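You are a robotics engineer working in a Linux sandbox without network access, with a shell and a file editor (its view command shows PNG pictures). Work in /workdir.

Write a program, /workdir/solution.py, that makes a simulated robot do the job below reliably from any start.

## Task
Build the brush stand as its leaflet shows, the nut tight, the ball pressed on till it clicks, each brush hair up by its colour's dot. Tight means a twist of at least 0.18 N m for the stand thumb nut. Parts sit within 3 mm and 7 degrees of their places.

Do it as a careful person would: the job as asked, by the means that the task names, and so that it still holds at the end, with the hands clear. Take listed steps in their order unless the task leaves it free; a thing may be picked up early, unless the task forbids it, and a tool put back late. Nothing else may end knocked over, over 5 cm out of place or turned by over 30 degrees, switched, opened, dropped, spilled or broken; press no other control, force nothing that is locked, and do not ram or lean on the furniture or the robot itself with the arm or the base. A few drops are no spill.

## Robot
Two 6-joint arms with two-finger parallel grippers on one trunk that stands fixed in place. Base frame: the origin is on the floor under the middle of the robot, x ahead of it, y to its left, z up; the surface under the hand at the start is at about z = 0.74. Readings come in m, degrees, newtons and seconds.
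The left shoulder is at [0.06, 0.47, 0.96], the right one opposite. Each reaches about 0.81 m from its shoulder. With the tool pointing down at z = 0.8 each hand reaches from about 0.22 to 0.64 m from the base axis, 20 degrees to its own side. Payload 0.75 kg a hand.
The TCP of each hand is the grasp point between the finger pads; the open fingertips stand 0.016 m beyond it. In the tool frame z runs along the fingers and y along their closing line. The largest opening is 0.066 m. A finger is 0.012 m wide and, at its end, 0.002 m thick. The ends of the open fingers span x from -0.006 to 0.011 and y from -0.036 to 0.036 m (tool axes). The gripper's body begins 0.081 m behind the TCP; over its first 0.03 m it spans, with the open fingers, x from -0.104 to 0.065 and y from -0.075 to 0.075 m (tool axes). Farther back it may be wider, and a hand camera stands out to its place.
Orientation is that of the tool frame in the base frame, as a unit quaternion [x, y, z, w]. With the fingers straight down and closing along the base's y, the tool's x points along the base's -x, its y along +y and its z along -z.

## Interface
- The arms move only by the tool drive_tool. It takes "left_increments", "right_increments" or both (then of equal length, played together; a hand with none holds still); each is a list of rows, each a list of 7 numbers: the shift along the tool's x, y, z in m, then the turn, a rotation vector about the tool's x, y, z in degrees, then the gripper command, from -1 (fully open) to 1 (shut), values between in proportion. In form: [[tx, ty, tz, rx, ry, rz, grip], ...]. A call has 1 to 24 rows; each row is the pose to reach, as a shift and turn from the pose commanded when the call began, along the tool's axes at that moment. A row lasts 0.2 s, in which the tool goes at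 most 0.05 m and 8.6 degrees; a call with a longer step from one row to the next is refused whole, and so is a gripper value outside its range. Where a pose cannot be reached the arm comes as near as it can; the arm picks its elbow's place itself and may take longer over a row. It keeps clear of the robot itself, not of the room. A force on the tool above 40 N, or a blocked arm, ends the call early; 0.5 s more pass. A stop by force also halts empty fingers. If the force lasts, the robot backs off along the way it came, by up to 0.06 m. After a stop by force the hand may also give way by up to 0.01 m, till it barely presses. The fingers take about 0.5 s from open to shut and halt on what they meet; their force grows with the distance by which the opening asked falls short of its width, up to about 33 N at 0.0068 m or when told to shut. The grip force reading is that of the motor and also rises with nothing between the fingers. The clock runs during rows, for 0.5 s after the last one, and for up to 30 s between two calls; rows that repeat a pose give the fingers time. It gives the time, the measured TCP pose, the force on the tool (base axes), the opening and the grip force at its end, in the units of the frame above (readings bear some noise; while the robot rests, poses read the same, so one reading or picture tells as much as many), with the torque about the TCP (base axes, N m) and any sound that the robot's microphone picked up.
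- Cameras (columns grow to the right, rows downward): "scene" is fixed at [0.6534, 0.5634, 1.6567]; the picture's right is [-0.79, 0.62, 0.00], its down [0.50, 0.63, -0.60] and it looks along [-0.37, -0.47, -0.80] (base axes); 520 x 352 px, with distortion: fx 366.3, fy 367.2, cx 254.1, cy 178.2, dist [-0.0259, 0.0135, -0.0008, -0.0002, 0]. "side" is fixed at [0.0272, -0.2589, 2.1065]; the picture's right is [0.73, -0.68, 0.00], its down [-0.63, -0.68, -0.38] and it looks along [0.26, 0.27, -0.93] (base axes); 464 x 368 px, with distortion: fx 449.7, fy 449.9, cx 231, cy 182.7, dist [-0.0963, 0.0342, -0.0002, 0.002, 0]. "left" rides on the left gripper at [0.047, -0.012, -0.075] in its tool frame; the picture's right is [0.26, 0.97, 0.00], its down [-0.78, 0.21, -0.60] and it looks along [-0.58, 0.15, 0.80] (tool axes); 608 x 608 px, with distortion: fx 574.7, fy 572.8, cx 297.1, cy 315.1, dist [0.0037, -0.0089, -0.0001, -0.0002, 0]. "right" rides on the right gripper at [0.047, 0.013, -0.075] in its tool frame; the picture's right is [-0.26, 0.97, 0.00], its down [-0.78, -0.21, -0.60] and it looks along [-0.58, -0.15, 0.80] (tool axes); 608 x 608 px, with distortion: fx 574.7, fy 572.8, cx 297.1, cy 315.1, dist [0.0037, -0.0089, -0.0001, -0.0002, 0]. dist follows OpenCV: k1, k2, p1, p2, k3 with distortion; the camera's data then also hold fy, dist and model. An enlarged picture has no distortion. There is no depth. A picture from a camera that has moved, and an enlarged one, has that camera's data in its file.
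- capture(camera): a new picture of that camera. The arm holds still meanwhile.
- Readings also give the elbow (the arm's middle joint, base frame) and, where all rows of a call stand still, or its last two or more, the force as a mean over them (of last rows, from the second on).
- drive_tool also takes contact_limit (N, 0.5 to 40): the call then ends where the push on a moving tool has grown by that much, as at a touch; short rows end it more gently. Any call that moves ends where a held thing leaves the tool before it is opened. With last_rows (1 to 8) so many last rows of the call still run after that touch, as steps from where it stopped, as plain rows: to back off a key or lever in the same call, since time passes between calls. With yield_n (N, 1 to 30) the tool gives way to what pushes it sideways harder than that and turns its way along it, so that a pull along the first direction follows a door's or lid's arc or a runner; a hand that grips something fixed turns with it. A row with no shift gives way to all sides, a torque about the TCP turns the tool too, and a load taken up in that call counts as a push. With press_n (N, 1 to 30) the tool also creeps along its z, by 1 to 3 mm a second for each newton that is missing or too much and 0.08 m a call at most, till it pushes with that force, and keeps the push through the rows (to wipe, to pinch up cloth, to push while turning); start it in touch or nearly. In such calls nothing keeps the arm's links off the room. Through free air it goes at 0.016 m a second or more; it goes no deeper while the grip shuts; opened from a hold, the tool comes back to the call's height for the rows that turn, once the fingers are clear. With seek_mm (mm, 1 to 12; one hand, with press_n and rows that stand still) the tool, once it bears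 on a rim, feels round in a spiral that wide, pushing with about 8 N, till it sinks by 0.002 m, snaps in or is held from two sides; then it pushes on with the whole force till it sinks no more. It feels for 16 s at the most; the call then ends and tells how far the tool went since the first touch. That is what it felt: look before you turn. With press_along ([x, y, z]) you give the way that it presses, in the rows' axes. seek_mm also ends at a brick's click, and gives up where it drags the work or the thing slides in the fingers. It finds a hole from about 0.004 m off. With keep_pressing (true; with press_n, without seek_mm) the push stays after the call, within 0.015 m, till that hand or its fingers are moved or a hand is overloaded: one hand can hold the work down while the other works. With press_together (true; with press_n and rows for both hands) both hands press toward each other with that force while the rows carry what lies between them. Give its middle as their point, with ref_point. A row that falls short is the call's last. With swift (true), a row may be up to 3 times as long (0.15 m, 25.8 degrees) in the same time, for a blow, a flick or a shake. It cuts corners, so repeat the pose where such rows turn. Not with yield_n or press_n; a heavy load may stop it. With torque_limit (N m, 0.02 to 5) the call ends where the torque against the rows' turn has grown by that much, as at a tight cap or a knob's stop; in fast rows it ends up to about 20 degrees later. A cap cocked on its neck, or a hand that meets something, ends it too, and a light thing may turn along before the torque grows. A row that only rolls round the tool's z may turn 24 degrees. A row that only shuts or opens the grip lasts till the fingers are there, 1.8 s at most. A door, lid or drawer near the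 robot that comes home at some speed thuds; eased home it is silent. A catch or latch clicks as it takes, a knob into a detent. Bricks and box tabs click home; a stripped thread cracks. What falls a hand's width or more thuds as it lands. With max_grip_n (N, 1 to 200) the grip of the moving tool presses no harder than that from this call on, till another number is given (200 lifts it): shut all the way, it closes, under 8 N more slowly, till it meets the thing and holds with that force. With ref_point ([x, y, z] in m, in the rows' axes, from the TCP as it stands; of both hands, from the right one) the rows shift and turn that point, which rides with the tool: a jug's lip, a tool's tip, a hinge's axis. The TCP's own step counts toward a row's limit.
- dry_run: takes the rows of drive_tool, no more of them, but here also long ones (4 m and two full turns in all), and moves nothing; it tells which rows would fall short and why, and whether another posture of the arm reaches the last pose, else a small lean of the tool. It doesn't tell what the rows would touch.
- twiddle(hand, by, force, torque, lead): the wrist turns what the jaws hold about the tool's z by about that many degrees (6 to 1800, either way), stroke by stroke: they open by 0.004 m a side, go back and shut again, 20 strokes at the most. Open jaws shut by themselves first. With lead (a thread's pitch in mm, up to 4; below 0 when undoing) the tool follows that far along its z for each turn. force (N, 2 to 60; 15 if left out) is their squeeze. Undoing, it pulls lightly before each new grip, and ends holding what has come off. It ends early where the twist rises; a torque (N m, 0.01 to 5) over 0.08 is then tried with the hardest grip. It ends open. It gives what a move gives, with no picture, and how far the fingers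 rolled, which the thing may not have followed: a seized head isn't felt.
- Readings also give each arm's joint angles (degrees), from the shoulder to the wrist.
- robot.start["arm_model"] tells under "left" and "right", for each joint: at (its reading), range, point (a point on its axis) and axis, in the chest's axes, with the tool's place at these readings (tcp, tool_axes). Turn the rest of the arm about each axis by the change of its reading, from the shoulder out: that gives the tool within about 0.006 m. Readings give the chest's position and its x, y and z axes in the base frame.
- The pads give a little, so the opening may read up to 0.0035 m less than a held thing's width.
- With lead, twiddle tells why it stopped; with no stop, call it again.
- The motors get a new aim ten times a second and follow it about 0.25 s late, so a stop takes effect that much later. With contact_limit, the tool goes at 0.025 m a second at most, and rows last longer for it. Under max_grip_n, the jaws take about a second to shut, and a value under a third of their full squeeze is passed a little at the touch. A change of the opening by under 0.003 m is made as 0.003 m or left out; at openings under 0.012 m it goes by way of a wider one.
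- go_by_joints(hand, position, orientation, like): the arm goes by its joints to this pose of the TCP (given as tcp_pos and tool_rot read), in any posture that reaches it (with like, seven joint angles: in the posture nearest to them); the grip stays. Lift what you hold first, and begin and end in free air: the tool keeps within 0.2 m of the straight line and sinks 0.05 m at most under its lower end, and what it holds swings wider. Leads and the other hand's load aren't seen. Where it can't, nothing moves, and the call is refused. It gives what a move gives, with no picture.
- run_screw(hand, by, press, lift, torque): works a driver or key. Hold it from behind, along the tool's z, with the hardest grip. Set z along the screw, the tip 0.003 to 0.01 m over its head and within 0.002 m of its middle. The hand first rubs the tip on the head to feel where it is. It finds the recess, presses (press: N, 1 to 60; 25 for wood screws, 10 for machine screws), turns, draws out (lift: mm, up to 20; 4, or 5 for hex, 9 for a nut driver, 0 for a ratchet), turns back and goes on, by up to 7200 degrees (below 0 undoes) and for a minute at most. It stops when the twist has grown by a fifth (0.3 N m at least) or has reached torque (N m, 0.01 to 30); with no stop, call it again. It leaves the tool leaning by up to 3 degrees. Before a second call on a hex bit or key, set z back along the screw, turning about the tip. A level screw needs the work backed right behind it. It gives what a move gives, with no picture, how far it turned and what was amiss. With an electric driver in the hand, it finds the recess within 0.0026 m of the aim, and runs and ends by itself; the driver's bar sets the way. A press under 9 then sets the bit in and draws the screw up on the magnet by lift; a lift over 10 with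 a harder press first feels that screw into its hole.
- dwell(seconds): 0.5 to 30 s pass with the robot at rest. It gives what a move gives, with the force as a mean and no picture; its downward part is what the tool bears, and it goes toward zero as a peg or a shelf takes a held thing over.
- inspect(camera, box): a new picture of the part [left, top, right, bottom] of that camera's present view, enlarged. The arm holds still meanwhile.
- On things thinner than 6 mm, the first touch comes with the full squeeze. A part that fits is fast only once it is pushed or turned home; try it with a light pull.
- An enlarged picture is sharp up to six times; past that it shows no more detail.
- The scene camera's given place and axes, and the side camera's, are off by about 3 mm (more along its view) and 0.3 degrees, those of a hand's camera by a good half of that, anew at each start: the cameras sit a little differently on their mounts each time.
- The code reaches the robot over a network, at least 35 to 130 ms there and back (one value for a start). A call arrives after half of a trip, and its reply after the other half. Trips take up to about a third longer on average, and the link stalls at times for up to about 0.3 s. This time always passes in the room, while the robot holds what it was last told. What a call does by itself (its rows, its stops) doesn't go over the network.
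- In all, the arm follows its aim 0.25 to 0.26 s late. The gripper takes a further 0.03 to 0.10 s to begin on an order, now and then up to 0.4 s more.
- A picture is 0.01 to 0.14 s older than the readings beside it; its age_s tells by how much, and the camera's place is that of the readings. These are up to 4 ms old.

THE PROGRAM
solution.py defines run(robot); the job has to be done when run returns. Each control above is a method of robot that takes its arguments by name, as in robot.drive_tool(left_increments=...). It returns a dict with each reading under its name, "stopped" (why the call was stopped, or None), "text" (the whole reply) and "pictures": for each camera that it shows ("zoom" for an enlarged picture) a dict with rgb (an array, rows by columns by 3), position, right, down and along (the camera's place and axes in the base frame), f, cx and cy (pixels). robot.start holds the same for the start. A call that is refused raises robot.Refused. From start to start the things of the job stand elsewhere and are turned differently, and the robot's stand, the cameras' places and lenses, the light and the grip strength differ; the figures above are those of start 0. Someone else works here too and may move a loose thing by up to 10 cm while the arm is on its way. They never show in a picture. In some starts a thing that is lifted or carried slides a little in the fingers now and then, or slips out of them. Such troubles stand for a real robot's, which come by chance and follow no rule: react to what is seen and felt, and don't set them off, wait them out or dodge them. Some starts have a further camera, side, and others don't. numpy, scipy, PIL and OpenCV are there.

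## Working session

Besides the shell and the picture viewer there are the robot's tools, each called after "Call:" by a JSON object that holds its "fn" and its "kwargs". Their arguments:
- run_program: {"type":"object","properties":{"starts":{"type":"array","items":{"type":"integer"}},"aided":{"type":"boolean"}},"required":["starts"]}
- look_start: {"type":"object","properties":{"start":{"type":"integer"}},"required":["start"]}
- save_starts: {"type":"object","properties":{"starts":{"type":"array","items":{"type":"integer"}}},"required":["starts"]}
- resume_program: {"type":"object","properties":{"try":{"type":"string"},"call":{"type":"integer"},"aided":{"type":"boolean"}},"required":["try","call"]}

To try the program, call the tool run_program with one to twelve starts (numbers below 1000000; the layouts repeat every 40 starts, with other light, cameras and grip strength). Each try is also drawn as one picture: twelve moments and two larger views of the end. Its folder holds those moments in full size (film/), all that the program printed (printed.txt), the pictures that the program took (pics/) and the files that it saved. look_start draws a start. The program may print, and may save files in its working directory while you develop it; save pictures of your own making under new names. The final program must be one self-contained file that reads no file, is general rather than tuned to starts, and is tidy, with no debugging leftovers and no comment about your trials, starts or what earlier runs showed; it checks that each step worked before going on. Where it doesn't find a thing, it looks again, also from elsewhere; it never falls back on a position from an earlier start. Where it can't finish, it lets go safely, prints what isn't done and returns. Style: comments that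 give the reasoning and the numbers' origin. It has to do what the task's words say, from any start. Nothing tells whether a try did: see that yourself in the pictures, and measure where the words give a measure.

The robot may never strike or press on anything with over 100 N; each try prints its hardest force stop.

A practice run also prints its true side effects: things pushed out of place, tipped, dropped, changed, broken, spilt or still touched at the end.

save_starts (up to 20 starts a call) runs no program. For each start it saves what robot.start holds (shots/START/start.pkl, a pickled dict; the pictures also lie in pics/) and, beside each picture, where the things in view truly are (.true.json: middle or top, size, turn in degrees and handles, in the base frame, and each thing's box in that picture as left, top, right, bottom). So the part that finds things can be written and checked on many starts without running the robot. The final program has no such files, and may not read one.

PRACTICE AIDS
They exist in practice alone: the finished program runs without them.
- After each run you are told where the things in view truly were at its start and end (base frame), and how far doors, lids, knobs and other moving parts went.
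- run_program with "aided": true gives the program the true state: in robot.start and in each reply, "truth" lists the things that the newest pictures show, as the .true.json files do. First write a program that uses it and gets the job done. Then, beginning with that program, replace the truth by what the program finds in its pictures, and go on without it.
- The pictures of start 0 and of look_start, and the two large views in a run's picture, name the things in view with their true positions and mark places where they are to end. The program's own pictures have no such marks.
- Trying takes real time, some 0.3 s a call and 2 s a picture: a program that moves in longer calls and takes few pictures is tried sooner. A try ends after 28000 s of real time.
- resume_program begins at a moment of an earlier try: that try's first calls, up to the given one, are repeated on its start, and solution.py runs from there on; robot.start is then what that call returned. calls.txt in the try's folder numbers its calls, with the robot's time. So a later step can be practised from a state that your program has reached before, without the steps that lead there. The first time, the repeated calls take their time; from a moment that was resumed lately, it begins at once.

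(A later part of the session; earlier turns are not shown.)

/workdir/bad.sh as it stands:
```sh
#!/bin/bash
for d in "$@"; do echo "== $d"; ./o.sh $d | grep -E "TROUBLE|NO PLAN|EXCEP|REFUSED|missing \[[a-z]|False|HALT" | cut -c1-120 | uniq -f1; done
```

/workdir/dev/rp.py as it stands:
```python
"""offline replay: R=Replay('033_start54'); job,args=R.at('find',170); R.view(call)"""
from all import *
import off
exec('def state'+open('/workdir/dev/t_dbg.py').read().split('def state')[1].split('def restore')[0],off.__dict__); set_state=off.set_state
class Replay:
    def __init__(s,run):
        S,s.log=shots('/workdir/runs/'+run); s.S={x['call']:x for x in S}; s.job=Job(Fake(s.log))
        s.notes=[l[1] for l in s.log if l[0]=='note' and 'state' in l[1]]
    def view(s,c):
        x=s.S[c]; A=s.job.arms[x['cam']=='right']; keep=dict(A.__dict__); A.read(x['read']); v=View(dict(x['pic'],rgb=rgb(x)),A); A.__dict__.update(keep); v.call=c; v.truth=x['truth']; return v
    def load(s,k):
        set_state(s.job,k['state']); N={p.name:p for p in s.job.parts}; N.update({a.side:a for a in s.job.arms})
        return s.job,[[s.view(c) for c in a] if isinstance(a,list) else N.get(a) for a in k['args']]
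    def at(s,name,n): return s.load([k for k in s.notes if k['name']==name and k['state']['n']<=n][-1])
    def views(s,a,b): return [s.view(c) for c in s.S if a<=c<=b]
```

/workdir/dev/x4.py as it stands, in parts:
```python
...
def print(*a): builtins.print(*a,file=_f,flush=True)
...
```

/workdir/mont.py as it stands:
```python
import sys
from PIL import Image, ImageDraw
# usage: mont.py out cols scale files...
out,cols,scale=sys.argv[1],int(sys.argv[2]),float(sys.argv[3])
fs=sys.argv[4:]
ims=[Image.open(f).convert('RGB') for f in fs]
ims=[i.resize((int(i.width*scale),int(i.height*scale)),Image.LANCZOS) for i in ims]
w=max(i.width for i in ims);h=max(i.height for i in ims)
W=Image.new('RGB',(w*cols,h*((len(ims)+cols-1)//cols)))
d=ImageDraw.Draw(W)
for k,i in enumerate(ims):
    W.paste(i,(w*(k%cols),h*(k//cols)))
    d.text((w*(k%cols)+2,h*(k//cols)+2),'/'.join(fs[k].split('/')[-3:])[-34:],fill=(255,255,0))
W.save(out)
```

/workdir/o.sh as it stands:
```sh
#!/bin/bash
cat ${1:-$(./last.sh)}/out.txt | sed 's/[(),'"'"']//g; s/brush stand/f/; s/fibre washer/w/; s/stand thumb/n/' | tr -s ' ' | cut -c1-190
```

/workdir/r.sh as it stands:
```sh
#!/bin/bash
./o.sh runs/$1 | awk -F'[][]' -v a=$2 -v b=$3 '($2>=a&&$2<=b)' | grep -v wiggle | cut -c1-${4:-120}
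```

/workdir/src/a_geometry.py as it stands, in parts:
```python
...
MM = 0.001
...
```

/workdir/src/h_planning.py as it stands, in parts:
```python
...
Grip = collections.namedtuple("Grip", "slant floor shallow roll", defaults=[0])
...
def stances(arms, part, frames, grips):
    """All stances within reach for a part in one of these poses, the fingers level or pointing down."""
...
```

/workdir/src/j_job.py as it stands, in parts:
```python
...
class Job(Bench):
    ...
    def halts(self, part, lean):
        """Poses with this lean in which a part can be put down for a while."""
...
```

Call:
{"fn": "run_program", "kwargs": {"starts": [123,125,167,131,132,133,135,136], "aided": true}}

```text
start 123: the program ran to its end; ended at 2036 s after 1235 calls; force stops 0; side effects: none; picture: runs/047_start123/film.png
truly, at the start (base frame, m): brush stand foot middle [0.465, 0.01, 0.825], turned -90.0 degrees; drip dish middle [0.36, 0.185, 0.76], turned -90.0 degrees; short sleeve middle [0.466, 0.244, 0.759], turned -91.0 degrees; socket disc middle [0.317, 0.39, 0.763], turned 142.0 degrees; long sleeve middle [0.622, 0.241, 0.751], turned 89.0 degrees; guide disc middle [0.537, 0.332, 0.761], turned -93.0 degrees; fibre washer middle [0.325, 0.055, 0.761], turned -90.0 degrees; red-handled brush middle [0.467, -0.219, 0.847], turned -90.0 degrees; orange-handled brush middle [0.377, -0.275, 0.847], turned -90.0 degrees; yellow-handled brush middle [0.465, -0.329, 0.847], turned -90.0 degrees; green-handled brush middle [0.377, -0.163, 0.847], turned -90.0 degrees; blue-handled brush middle [0.377, -0.327, 0.847], turned -90.0 degrees; purple-handled brush middle [0.467, -0.163, 0.847], turned -90.0 degrees; black-handled brush middle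 [0.377, -0.219, 0.847], turned -90.0 degrees; white-handled brush middle [0.465, -0.273, 0.847], turned -90.0 degrees; stand thumb nut middle [0.325, -0.01, 0.759], turned -90.0 degrees
truly, at the end (base frame, m): brush stand foot middle [0.465, 0.01, 0.825], turned -91.0 degrees; drip dish middle [0.465, 0.009, 0.774], turned 178.0 degrees; socket disc middle [0.465, 0.01, 0.807], turned -2.0 degrees; long sleeve middle [0.465, 0.009, 0.835], turned -160.0 degrees; guide disc middle [0.465, 0.01, 0.861], turned 178.0 degrees; fibre washer middle [0.464, 0.01, 0.871], turned -158.0 degrees; red-handled brush middle [0.502, -0.008, 0.894], turned -40.0 degrees; orange-handled brush middle [0.477, -0.027, 0.894], turned -30.0 degrees; yellow-handled brush middle [0.449, -0.027, 0.893], turned -61.0 degrees; green-handled brush middle [0.427, -0.004, 0.893], turned -139.0 degrees; blue-handled brush middle [0.429, 0.027, 0.893], turned -121.0 degrees; purple-handled brush middle [0.449, 0.048, 0.893], turned -11.0 degrees; black-handled brush middle [0.481, 0.046, 0.893], turned -14.0 degrees; white-handled brush middle [0.502, 0.024, 0.893], turned -180.0 degrees; stand thumb nut middle [0.465, 0.01, 0.88], turned -175.0 degrees; ball knob middle [0.465, 0.01, 0.9], turned 178.0 degrees
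0 undone

start 125: the program ran to its end; ended at 3149 s after 1619 calls; force stops 0; side effects: none; picture: runs/047_start125/film.png
truly, at the start (base frame, m): brush stand foot middle [0.516, 0.065, 0.825], turned -89.0 degrees; drip dish middle [0.407, 0.238, 0.76], turned -89.0 degrees; short sleeve middle [0.623, -0.146, 0.759], turned 137.0 degrees; socket disc middle [0.338, 0.368, 0.763], turned 11.0 degrees; long sleeve middle [0.636, 0.217, 0.769], turned 34.0 degrees; guide disc middle [0.569, 0.391, 0.761], turned 82.0 degrees; fibre washer middle [0.375, 0.108, 0.761], turned -89.0 degrees; red-handled brush middle [0.522, -0.164, 0.847], turned -89.0 degrees; orange-handled brush middle [0.433, -0.222, 0.847], turned -89.0 degrees; yellow-handled brush middle [0.522, -0.274, 0.847], turned -89.0 degrees; green-handled brush middle [0.431, -0.109, 0.847], turned -89.0 degrees; blue-handled brush middle [0.434, -0.273, 0.847], turned -89.0 degrees; purple-handled brush middle [0.521, -0.108, 0.847], turned -89.0 degrees; black-handled brush middle [0.432, -0.165, 0.847], turned -89.0 degrees; white-handled brush middle [0.521, -0.218, 0.847], turned -89.0 degrees; stand thumb nut middle [0.376, 0.043, 0.759], turned -89.0 degrees
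truly, at the end (base frame, m): brush stand foot middle [0.516, 0.065, 0.825], turned -89.0 degrees; drip dish middle [0.516, 0.065, 0.774], turned -90.0 degrees; short sleeve middle [0.516, 0.065, 0.789], turned 77.0 degrees; socket disc middle [0.516, 0.065, 0.807], turned -180.0 degrees; long sleeve middle [0.516, 0.064, 0.835], turned 14.0 degrees; guide disc middle [0.516, 0.065, 0.861], turned 1.0 degrees; fibre washer middle [0.516, 0.065, 0.871], turned -152.0 degrees; red-handled brush middle [0.551, 0.051, 0.894], turned -19.0 degrees; orange-handled brush middle [0.531, 0.028, 0.893], turned -72.0 degrees; yellow-handled brush middle [0.501, 0.028, 0.893], turned -129.0 degrees; green-handled brush middle [0.48, 0.047, 0.893], turned -149.0 degrees; blue-handled brush middle [0.479, 0.08, 0.893], turned 31.0 degrees; purple-handled brush middle [0.5, 0.101, 0.894], turned -86.0 degrees; black-handled brush middle [0.53, 0.102, 0.894], turned -49.0 degrees; white-handled brush middle [0.553, 0.081, 0.894], turned -88.0 degrees; stand thumb nut middle [0.516, 0.065, 0.88], turned 179.0 degrees
Gave up: the red brush is in the way.
Gave up: the red brush is in the way.
Gave up: the red brush is in the way.
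Gave up: the red brush is in the way.
Gave up: the red brush is in the way.
Gave up: the red brush is in the way.
Gave up: the red brush is in the way.
Gave up: the ball does not get to its place.
2 undone

start 167: the program ran to its end; ended at 2389 s after 1375 calls; force stops 0; side effects: none; picture: runs/047_start167/film.png
truly, at the start (base frame, m): brush stand foot middle [0.518, -0.007, 0.825], turned -90.0 degrees; drip dish middle [0.414, 0.169, 0.76], turned -90.0 degrees; short sleeve middle [0.608, -0.179, 0.759], turned 154.0 degrees; socket disc middle [0.349, 0.329, 0.763], turned 97.0 degrees; long sleeve middle [0.674, -0.115, 0.752], turned 93.0 degrees; guide disc middle [0.599, 0.308, 0.761], turned 59.0 degrees; fibre washer middle [0.378, 0.039, 0.761], turned -90.0 degrees; red-handled brush middle [0.518, -0.236, 0.847], turned -90.0 degrees; orange-handled brush middle [0.428, -0.292, 0.847], turned -91.0 degrees; yellow-handled brush middle [0.515, -0.347, 0.847], turned -90.0 degrees; green-handled brush middle [0.429, -0.179, 0.847], turned -91.0 degrees; blue-handled brush middle [0.427, -0.343, 0.847], turned -90.0 degrees; purple-handled brush middle [0.519, -0.18, 0.847], turned -90.0 degrees; black-handled brush middle [0.428, -0.235, 0.847], turned -90.0 degrees; white-handled brush middle [0.516, -0.29, 0.847], turned -90.0 degrees; stand thumb nut middle [0.378, -0.026, 0.759], turned -90.0 degrees
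truly, at the end (base frame, m): brush stand foot middle [0.515, -0.009, 0.825], turned -92.0 degrees; drip dish middle [0.515, -0.009, 0.774], turned -91.0 degrees; short sleeve middle [0.515, -0.01, 0.789], turned 161.0 degrees; socket disc middle [0.515, -0.009, 0.807], turned 87.0 degrees; long sleeve middle [0.516, -0.009, 0.835], turned 40.0 degrees; guide disc middle [0.515, -0.009, 0.861], turned 87.0 degrees; fibre washer middle [0.515, -0.009, 0.871], turned -80.0 degrees; red-handled brush middle [0.552, -0.026, 0.893], turned -40.0 degrees; orange-handled brush middle [0.528, -0.046, 0.894], turned -30.0 degrees; yellow-handled brush middle [0.497, -0.046, 0.894], turned -122.0 degrees; green-handled brush middle [0.478, -0.022, 0.893], turned -121.0 degrees; blue-handled brush middle [0.479, 0.008, 0.893], turned -130.0 degrees; purple-handled brush middle [0.502, 0.029, 0.893], turned -10.0 degrees; black-handled brush middle [0.532, 0.027, 0.893], turned -26.0 degrees; white-handled brush middle [0.553, 0.005, 0.893], turned -19.0 degrees; stand thumb nut middle [0.515, -0.009, 0.88], turned -149.0 degrees
1 undone

start 131: the program ran to its end; ended at 2072 s after 1186 calls; force stops 0; side effects: none; picture: runs/047_start131/film.png
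truly, at the start (base frame, m): brush stand foot middle [0.47, 0.0, 0.825], turned -88.0 degrees; drip dish middle [0.359, 0.171, 0.76], turned -88.0 degrees; short sleeve middle [0.608, 0.167, 0.751], turned -88.0 degrees; socket disc middle [0.346, 0.324, 0.763], turned 87.0 degrees; long sleeve middle [0.37, -0.068, 0.769], turned 0.0 degrees; guide disc middle [0.483, 0.296, 0.761], turned -101.0 degrees; fibre washer middle [0.329, 0.04, 0.761], turned -88.0 degrees; red-handled brush middle [0.48, -0.229, 0.847], turned -88.0 degrees; orange-handled brush middle [0.392, -0.288, 0.847], turned -88.0 degrees; yellow-handled brush middle [0.482, -0.339, 0.847], turned -88.0 degrees; green-handled brush middle [0.388, -0.176, 0.847], turned -88.0 degrees; blue-handled brush middle [0.394, -0.34, 0.847], turned -88.0 degrees; purple-handled brush middle [0.478, -0.173, 0.847], turned -88.0 degrees; black-handled brush middle [0.39, -0.232, 0.847], turned -88.0 degrees; white-handled brush middle [0.48, -0.283, 0.847], turned -88.0 degrees; stand thumb nut middle [0.342, 0.081, 0.759], turned 86.0 degrees
truly, at the end (base frame, m): brush stand foot middle [0.469, -0.003, 0.825], turned -89.0 degrees; drip dish middle [0.469, -0.002, 0.774], turned 1.0 degrees; short sleeve middle [0.469, -0.004, 0.789], turned -33.0 degrees; socket disc middle [0.469, -0.003, 0.807], turned -91.0 degrees; long sleeve middle [0.469, -0.002, 0.835], turned 5.0 degrees; guide disc middle [0.469, -0.002, 0.861], turned 180.0 degrees; fibre washer middle [0.468, -0.002, 0.871], turned -172.0 degrees; red-handled brush middle [0.506, -0.018, 0.893], turned -10.0 degrees; orange-handled brush middle [0.486, -0.04, 0.894], turned -28.0 degrees; yellow-handled brush middle [0.452, -0.039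, 0.894], turned -101.0 degrees; green-handled brush middle [0.432, -0.018, 0.893], turned -120.0 degrees; blue-handled brush middle [0.432, 0.013, 0.893], turned -138.0 degrees; purple-handled brush middle [0.453, 0.035, 0.893], turned -18.0 degrees; black-handled brush middle [0.484, 0.034, 0.893], turned -24.0 degrees; white-handled brush middle [0.505, 0.012, 0.893], turned 174.0 degrees; stand thumb nut middle [0.469, -0.003, 0.88], turned -21.0 degrees
0 undone

start 132: the program ran to its end; ended at 2221 s after 1298 calls; force stops 0; side effects: none; picture: runs/047_start132/film.png
truly, at the start (base frame, m): brush stand foot middle [0.465, 0.06, 0.825], turned -90.0 degrees; drip dish middle [0.36, 0.235, 0.76], turned -90.0 degrees; short sleeve middle [0.608, -0.01, 0.747], turned -21.0 degrees; socket disc middle [0.318, 0.412, 0.763], turned 88.0 degrees; long sleeve middle [0.591, 0.029, 0.769], turned -91.0 degrees; guide disc middle [0.517, 0.357, 0.761], turned -179.0 degrees; fibre washer middle [0.325, 0.105, 0.761], turned -90.0 degrees; red-handled brush middle [0.467, -0.168, 0.847], turned -90.0 degrees; orange-handled brush middle [0.377, -0.225, 0.847], turned -90.0 degrees; yellow-handled brush middle [0.465, -0.279, 0.847], turned -90.0 degrees; green-handled brush middle [0.377, -0.113, 0.847], turned -90.0 degrees; blue-handled brush middle [0.377, -0.277, 0.847], turned -90.0 degrees; purple-handled brush middle [0.467, -0.113, 0.847], turned -90.0 degrees; black-handled brush middle [0.377, -0.169, 0.847], turned -90.0 degrees; white-handled brush middle [0.465, -0.223, 0.847], turned -90.0 degrees; stand thumb nut middle [0.325, 0.04, 0.759], turned -90.0 degrees
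truly, at the end (base frame, m): brush stand foot middle [0.464, 0.06, 0.825], turned -90.0 degrees; drip dish middle [0.464, 0.06, 0.774], turned -90.0 degrees; short sleeve middle [0.464, 0.06, 0.789], turned -68.0 degrees; socket disc middle [0.464, 0.06, 0.807], turned -1.0 degrees; long sleeve middle [0.465, 0.06, 0.835], turned -103.0 degrees; guide disc middle [0.464, 0.06, 0.861], turned 89.0 degrees; fibre washer middle [0.464, 0.06, 0.871], turned -134.0 degrees; red-handled brush middle [0.5, 0.046, 0.894], turned -1.0 degrees; orange-handled brush middle [0.479, 0.023, 0.894], turned -20.0 degrees; yellow-handled brush middle [0.449, 0.023, 0.894], turned -141.0 degrees; green-handled brush middle [0.427, 0.045, 0.894], turned -146.0 degrees; blue-handled brush middle [0.428, 0.077, 0.893], turned -31.0 degrees; purple-handled brush middle [0.45, 0.097, 0.893], turned -43.0 degrees; black-handled brush middle [0.48, 0.097, 0.893], turned -40.0 degrees; white-handled brush middle [0.5, 0.075, 0.894], turned -180.0 degrees; stand thumb nut middle [0.464, 0.06, 0.88], turned -164.0 degrees
0 undone

start 133: the program ran to its end; ended at 2036 s after 1246 calls; force stops 0; side effects: none; picture: runs/047_start133/film.png
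truly, at the start (base frame, m): brush stand foot middle [0.513, 0.041, 0.825], turned -90.0 degrees; drip dish middle [0.408, 0.216, 0.76], turned -90.0 degrees; short sleeve middle [0.457, 0.299, 0.759], turned 91.0 degrees; socket disc middle [0.365, 0.445, 0.763], turned -35.0 degrees; long sleeve middle [0.366, 0.123, 0.769], turned -12.0 degrees; guide disc middle [0.59, 0.27, 0.761], turned 134.0 degrees; fibre washer middle [0.373, 0.086, 0.761], turned -90.0 degrees; red-handled brush middle [0.516, -0.186, 0.847], turned -90.0 degrees; orange-handled brush middle [0.426, -0.244, 0.847], turned -90.0 degrees; yellow-handled brush middle [0.513, -0.297, 0.847], turned -90.0 degrees; green-handled brush middle [0.426, -0.132, 0.847], turned -90.0 degrees; blue-handled brush middle [0.426, -0.296, 0.847], turned -90.0 degrees; purple-handled brush middle [0.516, -0.132, 0.847], turned -90.0 degrees; black-handled brush middle [0.426, -0.188, 0.847], turned -90.0 degrees; white-handled brush middle [0.514, -0.242, 0.847], turned -90.0 degrees; stand thumb nut middle [0.381, 0.029, 0.759], turned 73.0 degrees
truly, at the end (base frame, m): brush stand foot middle [0.509, 0.037, 0.825], turned -93.0 degrees; drip dish middle [0.509, 0.037, 0.774], turned 176.0 degrees; short sleeve middle [0.509, 0.036, 0.789], turned 27.0 degrees; socket disc middle [0.509, 0.037, 0.807], turned 177.0 degrees; long sleeve middle [0.509, 0.037, 0.835], turned 13.0 degrees; guide disc middle [0.509, 0.037, 0.861], turned 88.0 degrees; fibre washer middle [0.509, 0.037, 0.871], turned -156.0 degrees; red-handled brush middle [0.545, 0.02, 0.894], turned -40.0 degrees; orange-handled brush middle [0.523, 0.0, 0.894], turned -20.0 degrees; yellow-handled brush middle [0.492, 0.001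, 0.894], turned -129.0 degrees; green-handled brush middle [0.471, 0.023, 0.894], turned -139.0 degrees; blue-handled brush middle [0.473, 0.054, 0.893], turned -31.0 degrees; purple-handled brush middle [0.495, 0.075, 0.893], turned -41.0 degrees; black-handled brush middle [0.525, 0.074, 0.893], turned -30.0 degrees; white-handled brush middle [0.546, 0.051, 0.893], turned -13.0 degrees; stand thumb nut middle [0.509, 0.037, 0.88], turned -17.0 degrees
0 undone

start 135: the program ran to its end; ended at 2198 s after 1301 calls; force stops 0; side effects: none; picture: runs/047_start135/film.png
truly, at the start (base frame, m): brush stand foot middle [0.505, 0.102, 0.825], turned -90.0 degrees; drip dish middle [0.385, 0.275, 0.76], turned 123.0 degrees; short sleeve middle [0.656, 0.182, 0.751], turned -87.0 degrees; socket disc middle [0.342, 0.462, 0.763], turned -171.0 degrees; long sleeve middle [0.568, 0.281, 0.769], turned -116.0 degrees; guide disc middle [0.577, 0.37, 0.761], turned -93.0 degrees; fibre washer middle [0.364, 0.146, 0.761], turned -90.0 degrees; red-handled brush middle [0.508, -0.126, 0.847], turned -90.0 degrees; orange-handled brush middle [0.418, -0.183, 0.847], turned -90.0 degrees; yellow-handled brush middle [0.507, -0.237, 0.847], turned -90.0 degrees; green-handled brush middle [0.418, -0.071, 0.847], turned -90.0 degrees; blue-handled brush middle [0.419, -0.235, 0.847], turned -90.0 degrees; purple-handled brush middle [0.508, -0.071, 0.847], turned -90.0 degrees; black-handled brush middle [0.418, -0.127, 0.847], turned -90.0 degrees; white-handled brush middle [0.506, -0.181, 0.847], turned -90.0 degrees; stand thumb nut middle [0.381, 0.064, 0.759], turned -135.0 degrees
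truly, at the end (base frame, m): brush stand foot middle [0.502, 0.102, 0.825], turned -90.0 degrees; drip dish middle [0.503, 0.102, 0.774], turned 180.0 degrees; short sleeve middle [0.502, 0.103, 0.789], turned 26.0 degrees; socket disc middle [0.503, 0.102, 0.807], turned -91.0 degrees; long sleeve middle [0.503, 0.102, 0.835], turned -139.0 degrees; guide disc middle [0.503, 0.102, 0.861], turned -90.0 degrees; fibre washer middle [0.503, 0.102, 0.871], turned -133.0 degrees; red-handled brush middle [0.54, 0.087, 0.893], turned -112.0 degrees; orange-handled brush middle [0.518, 0.065, 0.893], turned -30.0 degrees; yellow-handled brush middle [0.487, 0.065, 0.894], turned -131.0 degrees; green-handled brush middle [0.467, 0.086, 0.894], turned -140.0 degrees; blue-handled brush middle [0.466, 0.118, 0.894], turned -24.0 degrees; purple-handled brush middle [0.488, 0.139, 0.893], turned -31.0 degrees; black-handled brush middle [0.518, 0.139, 0.893], turned -40.0 degrees; white-handled brush middle [0.539, 0.118, 0.893], turned -23.0 degrees; stand thumb nut middle [0.502, 0.102, 0.88], turned 153.0 degrees
0 undone

start 136: the program ran to its end; ended at 2645 s after 1525 calls; force stops 0; side effects: none; picture: runs/047_start136/film.png
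truly, at the start (base frame, m): brush stand foot middle [0.468, 0.097, 0.825], turned -91.0 degrees; drip dish middle [0.367, 0.275, 0.76], turned -91.0 degrees; short sleeve middle [0.472, 0.375, 0.759], turned -7.0 degrees; socket disc middle [0.393, 0.479, 0.763], turned 154.0 degrees; long sleeve middle [0.282, 0.033, 0.769], turned -53.0 degrees; guide disc middle [0.575, 0.381, 0.761], turned 10.0 degrees; fibre washer middle [0.329, 0.145, 0.761], turned -91.0 degrees; red-handled brush middle [0.466, -0.13, 0.847], turned -91.0 degrees; orange-handled brush middle [0.374, -0.186, 0.847], turned -91.0 degrees; yellow-handled brush middle [0.461, -0.242, 0.847], turned -91.0 degrees; green-handled brush middle [0.377, -0.074, 0.847], turned -91.0 degrees; blue-handled brush middle [0.373, -0.237, 0.847], turned -91.0 degrees; purple-handled brush middle [0.467, -0.076, 0.847], turned -91.0 degrees; black-handled brush middle [0.375, -0.129, 0.847], turned -91.0 degrees; white-handled brush middle [0.462, -0.185, 0.847], turned -91.0 degrees; stand thumb nut middle [0.328, 0.08, 0.759], turned -91.0 degrees
truly, at the end (base frame, m): brush stand foot middle [0.464, 0.096, 0.825], turned -93.0 degrees; drip dish middle [0.465, 0.096, 0.774], turned -94.0 degrees; short sleeve middle [0.465, 0.095, 0.789], turned -61.0 degrees; socket disc middle [0.464, 0.096, 0.807], turned -4.0 degrees; long sleeve middle [0.464, 0.097, 0.835], turned -31.0 degrees; guide disc middle [0.464, 0.096, 0.861], turned -4.0 degrees; fibre washer middle [0.464, 0.097, 0.871], turned -120.0 degrees; red-handled brush middle [0.5, 0.078, 0.894], turned -172.0 degrees; orange-handled brush middle [0.477, 0.058, 0.894], turned -11.0 degrees; yellow-handled brush middle [0.446, 0.061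, 0.894], turned -151.0 degrees; green-handled brush middle [0.426, 0.082, 0.893], turned -150.0 degrees; blue-handled brush middle [0.427, 0.115, 0.893], turned -23.0 degrees; purple-handled brush middle [0.452, 0.134, 0.893], turned -43.0 degrees; black-handled brush middle [0.482, 0.132, 0.893], turned -31.0 degrees; white-handled brush middle [0.502, 0.109, 0.894], turned -174.0 degrees; stand thumb nut middle [0.464, 0.096, 0.88], turned -165.0 degrees
0 undone
```

```bash
cd /workdir; ./bad.sh runs/047_* 2>&1 | cut -c1-150 | uniq | head -150
```

```text
== runs/047_start123
[321] lower False 14 calls 7.5 [ 1.7 -1.8]
== runs/047_start125
[77] NO PLAN ball cpu 9
[86] NO PLAN ball cpu 11
[210] TROUBLE in watch : the socket disc has slipped [0.33 0.32 0.26]
[216] TROUBLE in watch : the socket disc has slipped [0.3 0.29 0.23]
[219] TROUBLE in watch : the socket disc has slipped [0.34 0.32 0.32]
[225] TROUBLE in watch : the socket disc has slipped [0.27 0.25 0.29]
[819] NO PLAN ball cpu 9
[819] PLAN ball right slant 160 strain 5.3 0.4 crowd 4.2 0.9 HALT [0.363 0.145] lean 104 cpu 3
[819] NO PLAN ball cpu 8
[819] NO PLAN ball cpu 9
[863] PLAN ball right slant 160 strain 5.6 0.4 crowd 2.0 0.9 HALT [0.363 0.145] lean 104 cpu 3
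[863] NO PLAN ball cpu 9
[867] TROUBLE in fit : the ball does not get to its place []
[875] NO PLAN ball cpu 9
[875] PLAN ball right slant 160 strain 5.7 0.4 crowd 2.0 0.9 HALT [0.363 0.145] lean 104 cpu 3
[875] NO PLAN ball cpu 9
[879] TROUBLE in fit : the ball does not get to its place []
[926] NO PLAN ball cpu 9
[926] PLAN ball right slant 160 strain 5.5 0.4 crowd 1.8 0.9 HALT [0.363 0.145] lean 104 cpu 3
[926] NO PLAN ball cpu 9
[930] TROUBLE in fit : the ball does not get to its place []
[938] NO PLAN ball cpu 9
[938] PLAN ball right slant 160 strain 5.6 0.4 crowd 2.0 0.9 HALT [0.363 0.145] lean 104 cpu 3
[938] NO PLAN ball cpu 9
[942] TROUBLE in fit : the ball does not get to its place []
[950] NO PLAN ball cpu 9
[950] PLAN ball right slant 160 strain 5.7 0.4 crowd 1.4 0.9 HALT [0.363 0.145] lean 104 cpu 3
[950] NO PLAN ball cpu 8
[954] TROUBLE in fit : the ball does not get to its place []
[962] NO PLAN ball cpu 9
[962] PLAN ball right slant 160 strain 5.6 0.4 crowd 1.5 0.9 HALT [0.363 0.145] lean 104 cpu 3
[962] NO PLAN ball cpu 8
[966] TROUBLE in fit : the ball does not get to its place []
[1009] NO PLAN white brush cpu 0
[1012] TROUBLE in travel : no free way for the right arm []
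[1063] NO PLAN white brush cpu 0
[1063] PLAN red brush right slant 30 strain 0.1 0.2 crowd 0.0 0.0 HALT [ 0.43 -0.161] lean 0 cpu 5
[1094] lower False 11 calls 4.5 [-116.4 -213.9]
[1150] NO PLAN white brush cpu 0
== runs/047_start131
[135] PLAN short sleeve left slant 50 shallow floor 0 strain 0.3 0.0 crowd 1.8 0.0 HALT [0.349 0.204] lean 0 cpu 8
[261] lower False 18 calls 54.9 [ 1.2 -2. ]
== runs/047_start132
[86] PLAN ball right slant 0 strain 1.3 0.0 crowd 0.1 0.0 HALT [ 0.314 -0. ] lean 0 cpu 5
[95] confirm drip dish False 0.12 err [-93.7 -26.3 14.0] lean 2 yaw 40.3/T05 cpu 2
[172] NO PLAN short sleeve cpu 16
[888] PLAN ball right slant 0 strain 1.2 0.0 crowd 0.2 0.0 HALT [ 0.314 -0. ] lean 0 cpu 3
== runs/047_start133
[267] confirm guide disc False 0.18 err [62.7 29.8 11.3] lean 1 yaw -0.6/T0-45 cpu 2
[879] PLAN white brush right slant 20 strain 0.1 0.1 crowd 0.7 0.0 HALT [ 0.425 -0.188] lean 0 cpu 5
[989] PLAN red brush right slant 30 strain 0.2 0.2 crowd 0.0 0.0 HALT [ 0.515 -0.132] lean 0 cpu 6
[995] TROUBLE in measure : the red brush is not where it should be [0.22 0.32]
[1005] PLAN red brush right slant 30 strain 0.2 0.2 crowd 0.0 0.0 HALT [ 0.425 -0.188] lean 0 cpu 6
[1034] lower False 11 calls 5.0 [-116.8 -206.5]
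== runs/047_start135
[77] NO PLAN ball cpu 27
[914] PLAN white brush right slant 20 strain 0.2 0.2 crowd 1.1 0.0 HALT [ 0.416 -0.124] lean 0 cpu 4
[1029] PLAN red brush right slant 30 strain 0.2 0.2 crowd 0.0 0.0 HALT [ 0.505 -0.068] lean 0 cpu 6
[1071] lower False 11 calls 6.1 [ -30.5 -151.2]
== runs/047_start136
[243] confirm long sleeve False 0.48 err [-29.8 66.8 -3.0] lean 0/T0 cpu 2
[250] confirm long sleeve False 0.17 err [-30.1 62.7 10.2] lean 37/T0 cpu 2
[258] confirm long sleeve False 0.36 err [-31.0 87.5 6.7] lean 33/T0 cpu 2
[267] confirm long sleeve False 0.14 err [166.7 403.1 12.5] lean 35/T0 cpu 2
[274] TROUBLE in travel : the right arm did not get there []
[282] TROUBLE in travel : stopped in row 24 right hand: the arm was blocked; the commanded pose is now the measured one 
[293] confirm long sleeve False 0.24 err [250.8 -4.3 -10.0] lean 34/T0 cpu 3
[303] confirm long sleeve False 0.21 err [-41.3 80.1 21.1] lean 33/T0 cpu 2
[310] confirm long sleeve False 0.18 err [-37.7 56.1 18.3] lean 37/T0 cpu 2
[318] confirm long sleeve False 0.38 err [-32.6 92.4 4.4] lean 32/T0 cpu 2
[327] confirm long sleeve False 0.19 err [162.6 400.6 11.8] lean 34/T0 cpu 2
[347] confirm long sleeve False 0.21 err [252.9 -11.7 -6.7] lean 29/T0 cpu 3
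[1074] TROUBLE in watch : the white brush has slipped [0.41 0.42 0.47]
[1114] lower False 7 calls 35.0 [ -37.9 -295.1]
[1162] lower False 7 calls 34.9 [ -36.5 -282.6]
[1178] lower False 7 calls 34.7 [ -37.3 -294.9]
[1179] TROUBLE in place : the white brush sticks on its way down []
== runs/047_start167
[77] NO PLAN long sleeve cpu 16
[172] PLAN short sleeve right slant 10 strain 1.1 0.0 crowd 0.0 0.0 HALT [ 0.365 -0.077] lean 0 cpu 4
[357] TROUBLE in pick : stopped in row 7 left hand: the held thing left the tool; the commanded pose is now the measured
[961] PLAN white brush right slant 20 strain 0.1 0.1 crowd 0.7 0.0 HALT [ 0.425 -0.23 ] lean 0 cpu 6
[989] lower False 7 calls 33.4 [-119.8 -238.8]
[1009] lower False 11 calls 4.6 [-117.3 -236. ]
```

```bash
cd /workdir && tail -30 runs/047_start167/out.txt | cut -c1-150; grep -n "ball\|press" runs/047_start167/out.txt | cut -c1-150; ./r.sh 047_start125 77 90 150; ./r.sh 047_start125 810 868 150;  python mont.py /tmp/m.png 3 0.8 runs/047_start125/dbg_08{1[3-9]}_confirm.jpg $(ls runs/047_start125/dbg_081*_confirm.jpg) 2>&1 | tail -1
```

```text
[1241]   measure 0.95/79 err [2.4, 0.6, 0.0] lean 0/T180 h -47.0
[1244]   measure 0.91/173 err [2.4, 0.8, 0.0] lean 0/T180 h -47.0
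[1247]   picked 8.6 [32.4]
[1252]   watch 0.93/144  [ 0.4  1.8 -0.5] [-0.6  0.1  0.7] err [-0.3, 0.1, -0.6] lean 1/T179
[1252]   stand 0.69/378 [ 0.6 -0.3 -0.4]
[1258]   home_in 3 [-0.5  0.6 -0.1]
[1260]   watch 0.87/157  [ 0.3 -0.1 -0.2] [ 0.1  0.1 -0.1] err [-0.3, -0.4, -0.5] lean 0/T180
[1260]   stand 0.63/373 [ 0.7 -0.3 -0.4]
[1268]   lower True 8 calls -2.6 [-0.  -1.1]
[1272]   measure 0.97/166 err [-0.1, -1.0, -1.1] lean 2/T178 h -1.0
[1272] DONE fit yellow brush
[1286]  locate_stand 0.70 [511.96  -4.28]
[1286] holes ['err [0.0, 0.0, 0.5] lean 0 yaw -2.7/T0,-3', 'err [0.0, 0.0, 1.0] lean 0 yaw -2.2/T0,-3'] -1.3
[1293] DONE review
[1301]  confirm white brush True 0.82 err [-0.4, 1.2, -0.4] lean 0/T180 cpu 2
[1301] DONE fit white brush
[1313]  locate_stand 0.69 [511.94  -4.38]
[1313] holes ['err [0.0, 0.0, 0.5] lean 0 yaw -2.7/T0,-3', 'err [0.0, 0.0, 1.0] lean 0 yaw -2.3/T0,-3'] -1.4
[1320] DONE review
[1328]  confirm white brush True 0.83 err [-0.5, 1.5, -0.1] lean 0/T180 cpu 2
[1328] DONE fit white brush
[1340]  locate_stand 0.71 [512.04  -4.26]
[1340] holes ['err [0.0, 0.0, 0.5] lean 0 yaw -2.7/T0,-3', 'err [0.0, 0.0, 1.0] lean 0 yaw -2.3/T0,-3'] -1.4
[1347] DONE review
[1355]  confirm white brush True 0.83 err [-0.6, 1.3, -0.2] lean 0/T180 cpu 2
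[1355] DONE fit white brush
[1367]  locate_stand 0.68 [511.86  -4.25]
[1367] holes ['err [0.0, 0.0, 0.5] lean 0 yaw -2.7/T0,-3', 'err [0.0, 0.0, 1.0] lean 0 yaw -2.3/T0,-3'] -1.4
[1374] DONE review
[1375] UNDONE ['the white brush is not in its place']
17:[107] PLAN ball right slant 45   strain 0.3 0.1 crowd 2.5 0.7  cpu 3
237:[874]  confirm ball True 0.76 lean 0 at [-90, -129, 10] cpu 4
238:[874] PLAN ball right slant 35   strain 0.3 0.0 crowd 2.2 0.0  cpu 1
249:[898] DONE fit ball
251:[910] DONE press_ball
[77] FIND cpu 33 missing [] []
[77] survey [514.9 68.27]
[77] PLAN long sleeve left slant 25 strain 0.0 0.0 crowd 0.0 0.0 cpu 0
[77] PLAN guide disc left slant 25 strain 0.2 0.0 crowd 0.0 0.1 cpu 0
[77] PLAN washer left slant 26 strain 0.3 0.0 crowd 0.0 1.5 cpu 3
[77] PLAN thumb nut left slant 35 shallow strain 0.3 0.1 crowd 0.5 0.1 cpu 2
[77] NO PLAN ball cpu 9
[86] confirm ball True 0.73 lean 109 at [168 -150 0] cpu 2
[86] NO PLAN ball cpu 11
[810] locate_stand 0.57 [514.95 68.12]
[810] holes [err [0.0 0.0 0.5] lean 0 yaw 0.7/T00 err [0.0 0.0 1.0] lean 0 yaw 2.0/T02] 1.2
[810] DONE true_up
[819] confirm ball True 0.75 lean 108 at [168 -150 0] cpu 1
[819] NO PLAN ball cpu 9
[819] PLAN ball right slant 160 strain 5.3 0.4 crowd 4.2 0.9 HALT [0.363 0.145] lean 104 cpu 3
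[819] PLAN LAST RESORT ball right askew 0.25 strain 3.4 crowd 5.8 cpu 6
[819] NO PLAN ball cpu 8
[819] PLAN LAST RESORT ball right askew 0.22 strain 3.9 crowd 6.9 cpu 7
[819] PLAN LAST RESORT ball right askew 0.18 strain 3.7 crowd 4.1 cpu 7
[819] NO PLAN ball cpu 9
[819] PLAN LAST RESORT ball right askew 0.24 strain 4.0 crowd 5.6 cpu 7
[823] measure 0.99/81 err [3.5 -1.4 -0.0] lean 2/T178 h -47.0
[826] measure 0.98/165 err [3.1 -1.4 -0.1] lean 2/T178 h -47.0
[829] picked 8.6 [24.5]
[833] watch 1.00/129 [ 1.1 0.6 -1.5] [-0.2 0.4 0.3] err [0.3 0.2 0.4] lean 0/T180
[833] stand 0.60/424 [ 0.1 0. -0.6]
[837] home_in 2 [-0.1 0.7 -0.8]
[839] watch 0.97/145 [ 0. -0.1 -0.1] [-0. -0.1 -0. ] err [0.2 0.1 0.3] lean 0/T180
[839] stand 0.58/422 [ 0.1 0. -0.6]
[847] lower True 8 calls -1.3 [-29.8 -1. ]
[851] measure 0.94/180 err [0.6 0.0 1.0] lean 0/T180 h 0.0
[853] DONE recover
[855] DONE recover
[863] confirm ball True 0.71 lean 109 at [168 -150 0] cpu 1
[863] NO PLAN ball cpu 9
[863] PLAN ball right slant 160 strain 5.6 0.4 crowd 2.0 0.9 HALT [0.363 0.145] lean 104 cpu 3
[863] PLAN LAST RESORT ball right askew 0.18 strain 3.4 crowd 7.1 cpu 6
[863] PLAN LAST RESORT ball right askew 0.22 strain 4.8 crowd 5.5 cpu 6
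[863] NO PLAN ball cpu 9
[863] PLAN LAST RESORT ball right askew 0.22 strain 4.7 crowd 5.1 cpu 6
[865] DONE recover
[867] DONE recover
[867] TROUBLE in fit : the ball does not get to its place []
FileNotFoundError: [Errno 2] No such file or directory: 'runs/047_start125/dbg_08{1[3-9]}_confirm.jpg'
```

View /workdir/runs/047_start125/film.png

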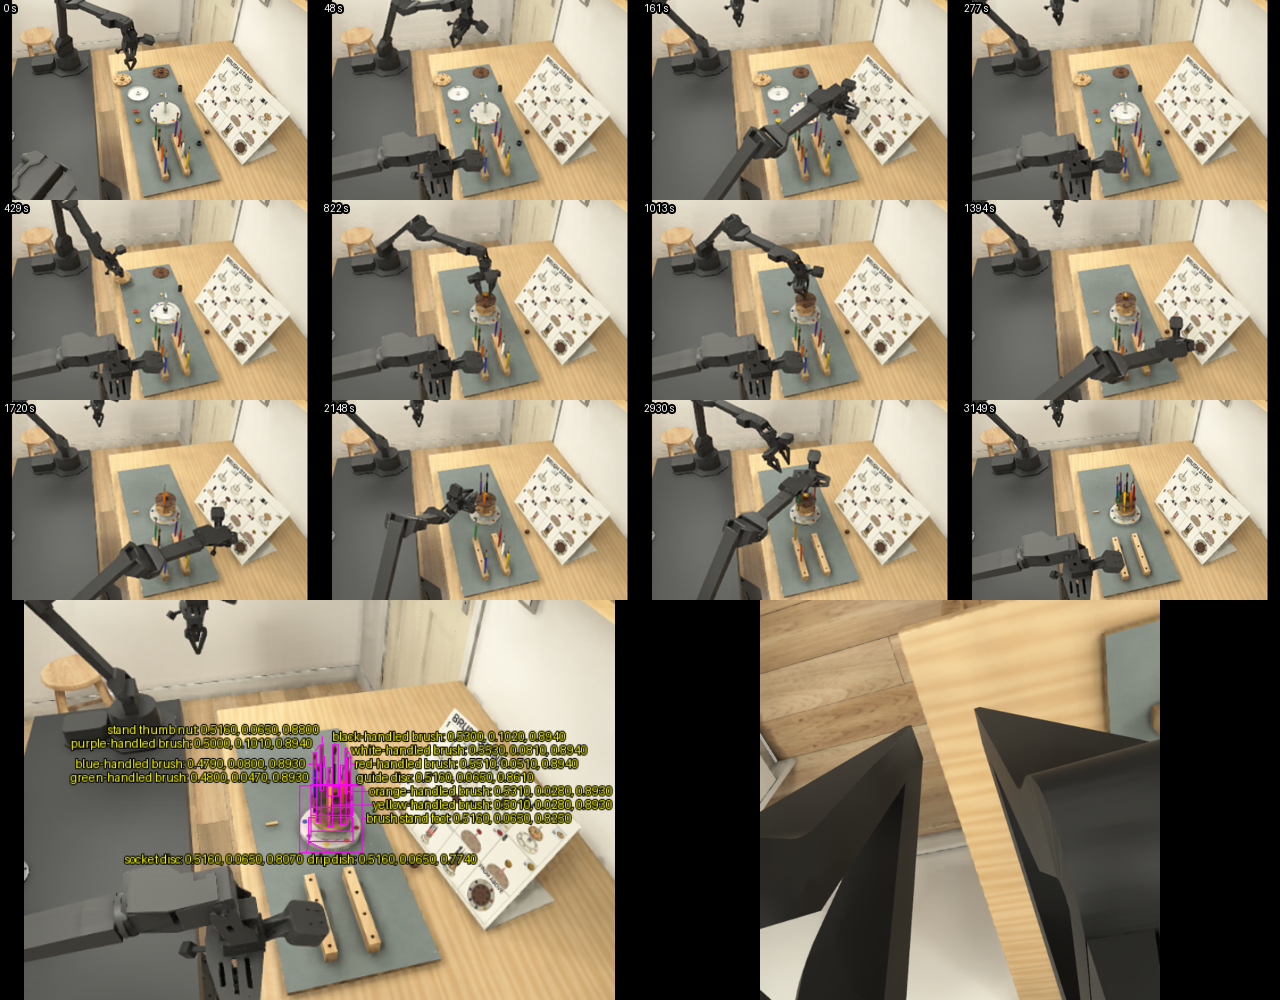

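```bash
cd /workdir && cat > /tmp/a.py <<'E'
from rp import *
import time, collections
R=Replay('047_start125')
job,a=R.at('plan',863)
N={p.name.split()[0]:p for p in job.brushes}
for n,p in N.items(): print(n,p.frame[:3,3].round(3))
p=N['red']
def tab(st):
    d=collections.defaultdict(list)
    for s in st:
        if s.crowding<math.inf: d[s.arm.side[0],s.grip.slant].append(s.strain+s.crowding)
    return {k:(len(v),round(min(v),1)) for k,v in sorted(d.items())}
for off in (0,-33,32):
    grips=[Grip(s,p.floor+off*MM,False) for s in range(-90,100,10)]
    print(off,'start',tab(stances(job.arms,p,[p.frame],grips)))
    print(off,'ends ',tab(stances(job.arms,p,job.halts(p,0)[:7],grips)))
E
./py /tmp/a.py; ./r.sh 047_start125 966 1200 130 | grep -E "PLAN|DONE fit|TROUBLE"; grep -n "Part(f\"\|def brush_parts" -A12 src/f_kit.py | tail -16
```

```text
white [ 0.521 -0.214  0.752]
black [ 0.431 -0.16   0.753]
purple [ 0.519 -0.102  0.753]
blue [ 0.433 -0.273  0.753]
green [ 0.43  -0.104  0.753]
yellow [ 0.523 -0.27   0.753]
orange [0.5   0.03  0.799]
red [ 0.52  -0.158 -0.246]
0 start {}
0 ends  {('l', -90): (125, np.float64(0.3)), ('l', -80): (152, np.float64(0.3)), ('l', -70): (154, np.float64(0.3)), ('l', -60): (147, np.float64(0.3)), ('l', -50): (145, np.float64(0.3)), ('l', -40): (125, np.float64(0.3)), ('l', -30): (108, np.float64(0.3)), ('l', -20): (85, np.float64(0.3)), ('l', -10): (24, np.float64(1.1)), ('l', 10): (24, np.float64(1.0)), ('l', 20): (80, np.float64(0.0)), ('l', 30): (113, np.float64(0.0)), ('l', 40): (125, np.float64(0.0)), ('l', 50): (145, np.float64(0.3)), ('l', 60): (145, np.float64(0.4)), ('l', 70): (155, np.float64(0.3)), ('l', 80): (155, np.float64(0.0)), ('l', 90): (126, np.float64(0.0)), ('r', -90): (28, np.float64(0.3)), ('r', -80): (38, np.float64(0.4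)), ('r', -70): (34, np.float64(0.4)), ('r', -60): (29, np.float64(0.4)), ('r', -50): (23, np.float64(0.5)), ('r', -40): (11, np.float64(1.5)), ('r', 40): (10, np.float64(1.3)), ('r', 50): (22, np.float64(0.4)), ('r', 60): (30, np.float64(0.3)), ('r', 70): (32, np.float64(0.4)), ('r', 80): (38, np.float64(0.3)), ('r', 90): (32, np.float64(0.0))}
-33 start {}
-33 ends  {('l', -90): (55, np.float64(1.9)), ('l', -80): (123, np.float64(0.3)), ('l', -70): (127, np.float64(0.3)), ('l', -60): (124, np.float64(0.3)), ('l', -50): (122, np.float64(0.3)), ('l', -40): (128, np.float64(0.3)), ('l', 30): (112, np.float64(0.0)), ('l', 40): (129, np.float64(0.0)), ('l', 50): (122, np.float64(0.3)), ('l', 60): (124, np.float64(0.4)), ('l', 70): (130, np.float64(0.2)), ('l', 80): (126, np.float64(0.0)), ('l', 90): (93, np.float64(0.0)), ('r', -90): (18, np.float64(1.9)), ('r', -80): (26, np.float64(0.4)), ('r', -70): (29, np.float64(0.4)), ('r', -60): (28, np.float64(0.4)), ('r', -50): (23, np.float64(0.6)), ('r', -40): (13, np.float64(1.1)), ('r', 40): (14, np.float64(1.0)), ('r', 50): (23, np.float64(0.4)), ('r', 60): (28, np.float64(0.4)), ('r', 70): (31, np.float64(0.4)), ('r', 80): (30, np.float64(0.2)), ('r', 90): (23, np.float64(0.0))}
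32 start {}
32 ends  {('l', -90): (146, np.float64(0.3)), ('l', -80): (155, np.float64(0.3)), ('l', -70): (154, np.float64(0.3)), ('l', -60): (151, np.float64(0.3)), ('l', -50): (140, np.float64(0.3)), ('l', -40): (129, np.float64(0.3)), ('l', -30): (109, np.float64(0.3)), ('l', -20): (62, np.float64(0.5)), ('l', -10): (8, np.float64(3.1)), ('l', 10): (1, np.float64(5.9)), ('l', 20): (60, np.float64(0.3)), ('l', 30): (109, np.float64(0.0)), ('l', 40): (131, np.float64(0.0)), ('l', 50): (143, np.float64(0.2)), ('l', 60): (149, np.float64(0.3)), ('l', 70): (156, np.float64(0.3)), ('l', 80): (158, np.float64(0.0)), ('l', 90): (158, np.float64(0.0)), ('r', -90): (34, np.float64(0.3)), ('r', -80): (40, np.float64(0.4)), ('r', -70): (34, np.float64(0.4)), ('r', -60): (33, np.float64(0.4)), ('r', -50): (23, np.float64(0.7)), ('r', -40): (8, np.float64(2.0)), ('r', 40): (6, np.float64(2.0)), ('r', 50): (25, np.float64(0.5)), ('r', 60): (37, np.float64(0.4)), ('r', 70): (40, np.float64(0.4)), ('r', 80): (45, np.float64(0.3)), ('r', 90): (38, np.float64(0.0))}
[966] TROUBLE in fit : the ball does not get to its place []
[978] PLAN black brush left slant 65 strain 1.1 0.4 crowd 0.1 0.0 cpu 1
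[1009] DONE fit black brush
[1009] NO PLAN white brush cpu 0
[1009] DONE fit white brush
[1009] PLAN purple brush right slant 88 strain 0.0 0.1 crowd 1.6 0.0 cpu 2
[1012] TROUBLE in travel : no free way for the right arm []
[1024] PLAN purple brush right slant 88 strain 2.0 0.1 crowd 1.4 0.0 cpu 3
[1063] DONE fit purple brush
[1063] NO PLAN white brush cpu 0
[1063] DONE fit white brush
[1063] PLAN red brush right slant 30 strain 0.1 0.2 crowd 0.0 0.0 HALT [ 0.43 -0.161] lean 0 cpu 5
[1112] PLAN red brush right slant 65 strain 0.2 0.8 crowd 0.1 0.4 cpu 1
[1150] DONE fit red brush
[1150] NO PLAN white brush cpu 0
[1150] DONE fit white brush
[1150] PLAN blue brush right slant 45 strain 0.3 0.1 crowd 0.0 0.5 cpu 0
[1188] DONE fit blue brush
[1188] NO PLAN white brush cpu 0
[1188] DONE fit white brush
[1188] PLAN orange brush right slant 45 strain 0.0 0.0 crowd 0.0 0.5 cpu 0
154:def brush_parts():
155-    ferrules = dict(white=137, black=134.5, purple=142, blue=145.5, green=139.5, yellow=144, orange=148, red=151.5)
156:    brushes = [Part(f"{colour} brush", brush_shape(ferrules[colour]), colour, 10, 108, (45, 35, 55, 65, 78, 88),
157-                    (0, 89), drop=2) for colour in COLOURS]
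158-    for index, brush in enumerate(brushes):
159-        brush.seat = pose(position=station(index, HOLE_RING, SOCKET_FLOOR))
160-        brush.coat = brush.coat[brush.coat[:, 2] < (ferrules[COLOURS[index]] + 1) * MM]
161-    return brushes
162-
163-
```

```bash
cd /workdir && ./r.sh 047_start125 195 250 140; python mont.py /tmp/m.png 3 0.8 runs/047_start125/dbg_{0210,0216,0225}_BAD.jpg runs/047_start136/dbg_024[0-3]_confirm.jpg; ./r.sh 047_start136 236 370 170
```

```text
[199] confirm socket disc True 0.85 err [-1.5 -1.1 0.6] lean 0 yaw 11.8/T011 cpu 2
[199] PLAN socket disc left slant 32 strain 0.3 0.1 crowd 0.0 0.0 cpu 0
[202] measure 0.78/256 err [-1.2 -0.6 0.3] lean 0 yaw 11.8/T011 h -44.2
[205] measure 0.79/497 err [-1.2 -0.6 0.4] lean 0 yaw 11.8/T011 h -44.1
[208] picked 23.8 [24.5]
[210] TROUBLE in watch : the socket disc has slipped [0.33 0.32 0.26]
[216] TROUBLE in watch : the socket disc has slipped [0.3 0.29 0.23]
[219] TROUBLE in watch : the socket disc has slipped [0.34 0.32 0.32]
[225] TROUBLE in watch : the socket disc has slipped [0.27 0.25 0.29]
[226] STOPPED drive_tool stopped in row 7 left hand: the force on the tool changed by as much as was asked; the commanded pose now lies on t
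[229] DONE recover
[241] locate_stand 0.83 [514.77 68.12]
[241] holes [err [-1.4 -0.9 7.6] lean 0 yaw -28.4/T0-28 err [-1.4 -0.0 -0.5] lean 0 yaw -7.4/T0-8] 1.3
[243] confirm long sleeve False 0.48 err [-29.8 66.8 -3.0] lean 0/T0 cpu 2
[250] confirm long sleeve False 0.17 err [-30.1 62.7 10.2] lean 37/T0 cpu 2
[258] confirm long sleeve False 0.36 err [-31.0 87.5 6.7] lean 33/T0 cpu 2
[267] confirm long sleeve False 0.14 err [166.7 403.1 12.5] lean 35/T0 cpu 2
[274] TROUBLE in travel : the right arm did not get there []
[276] DONE recover
[278] TROUBLE in travel : the right arm did not get there []
[280] DONE recover
[282] STOPPED drive_tool stopped in row 24 right hand: the arm was blocked; the commanded pose is now the measured one
[282] TROUBLE in travel : stopped in row 24 right hand: the arm was blocked; the commanded pose is now the measured one []
[284] DONE recover
[293] confirm long sleeve False 0.24 err [250.8 -4.3 -10.0] lean 34/T0 cpu 3
[303] confirm long sleeve False 0.21 err [-41.3 80.1 21.1] lean 33/T0 cpu 2
[310] confirm long sleeve False 0.18 err [-37.7 56.1 18.3] lean 37/T0 cpu 2
[318] confirm long sleeve False 0.38 err [-32.6 92.4 4.4] lean 32/T0 cpu 2
[327] confirm long sleeve False 0.19 err [162.6 400.6 11.8] lean 34/T0 cpu 2
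[340] FIND cpu 2 missing [] [long sleeve err [246.1 -17.0 4.7] lean 30/T0]
[347] confirm long sleeve False 0.21 err [252.9 -11.7 -6.7] lean 29/T0 cpu 3
```

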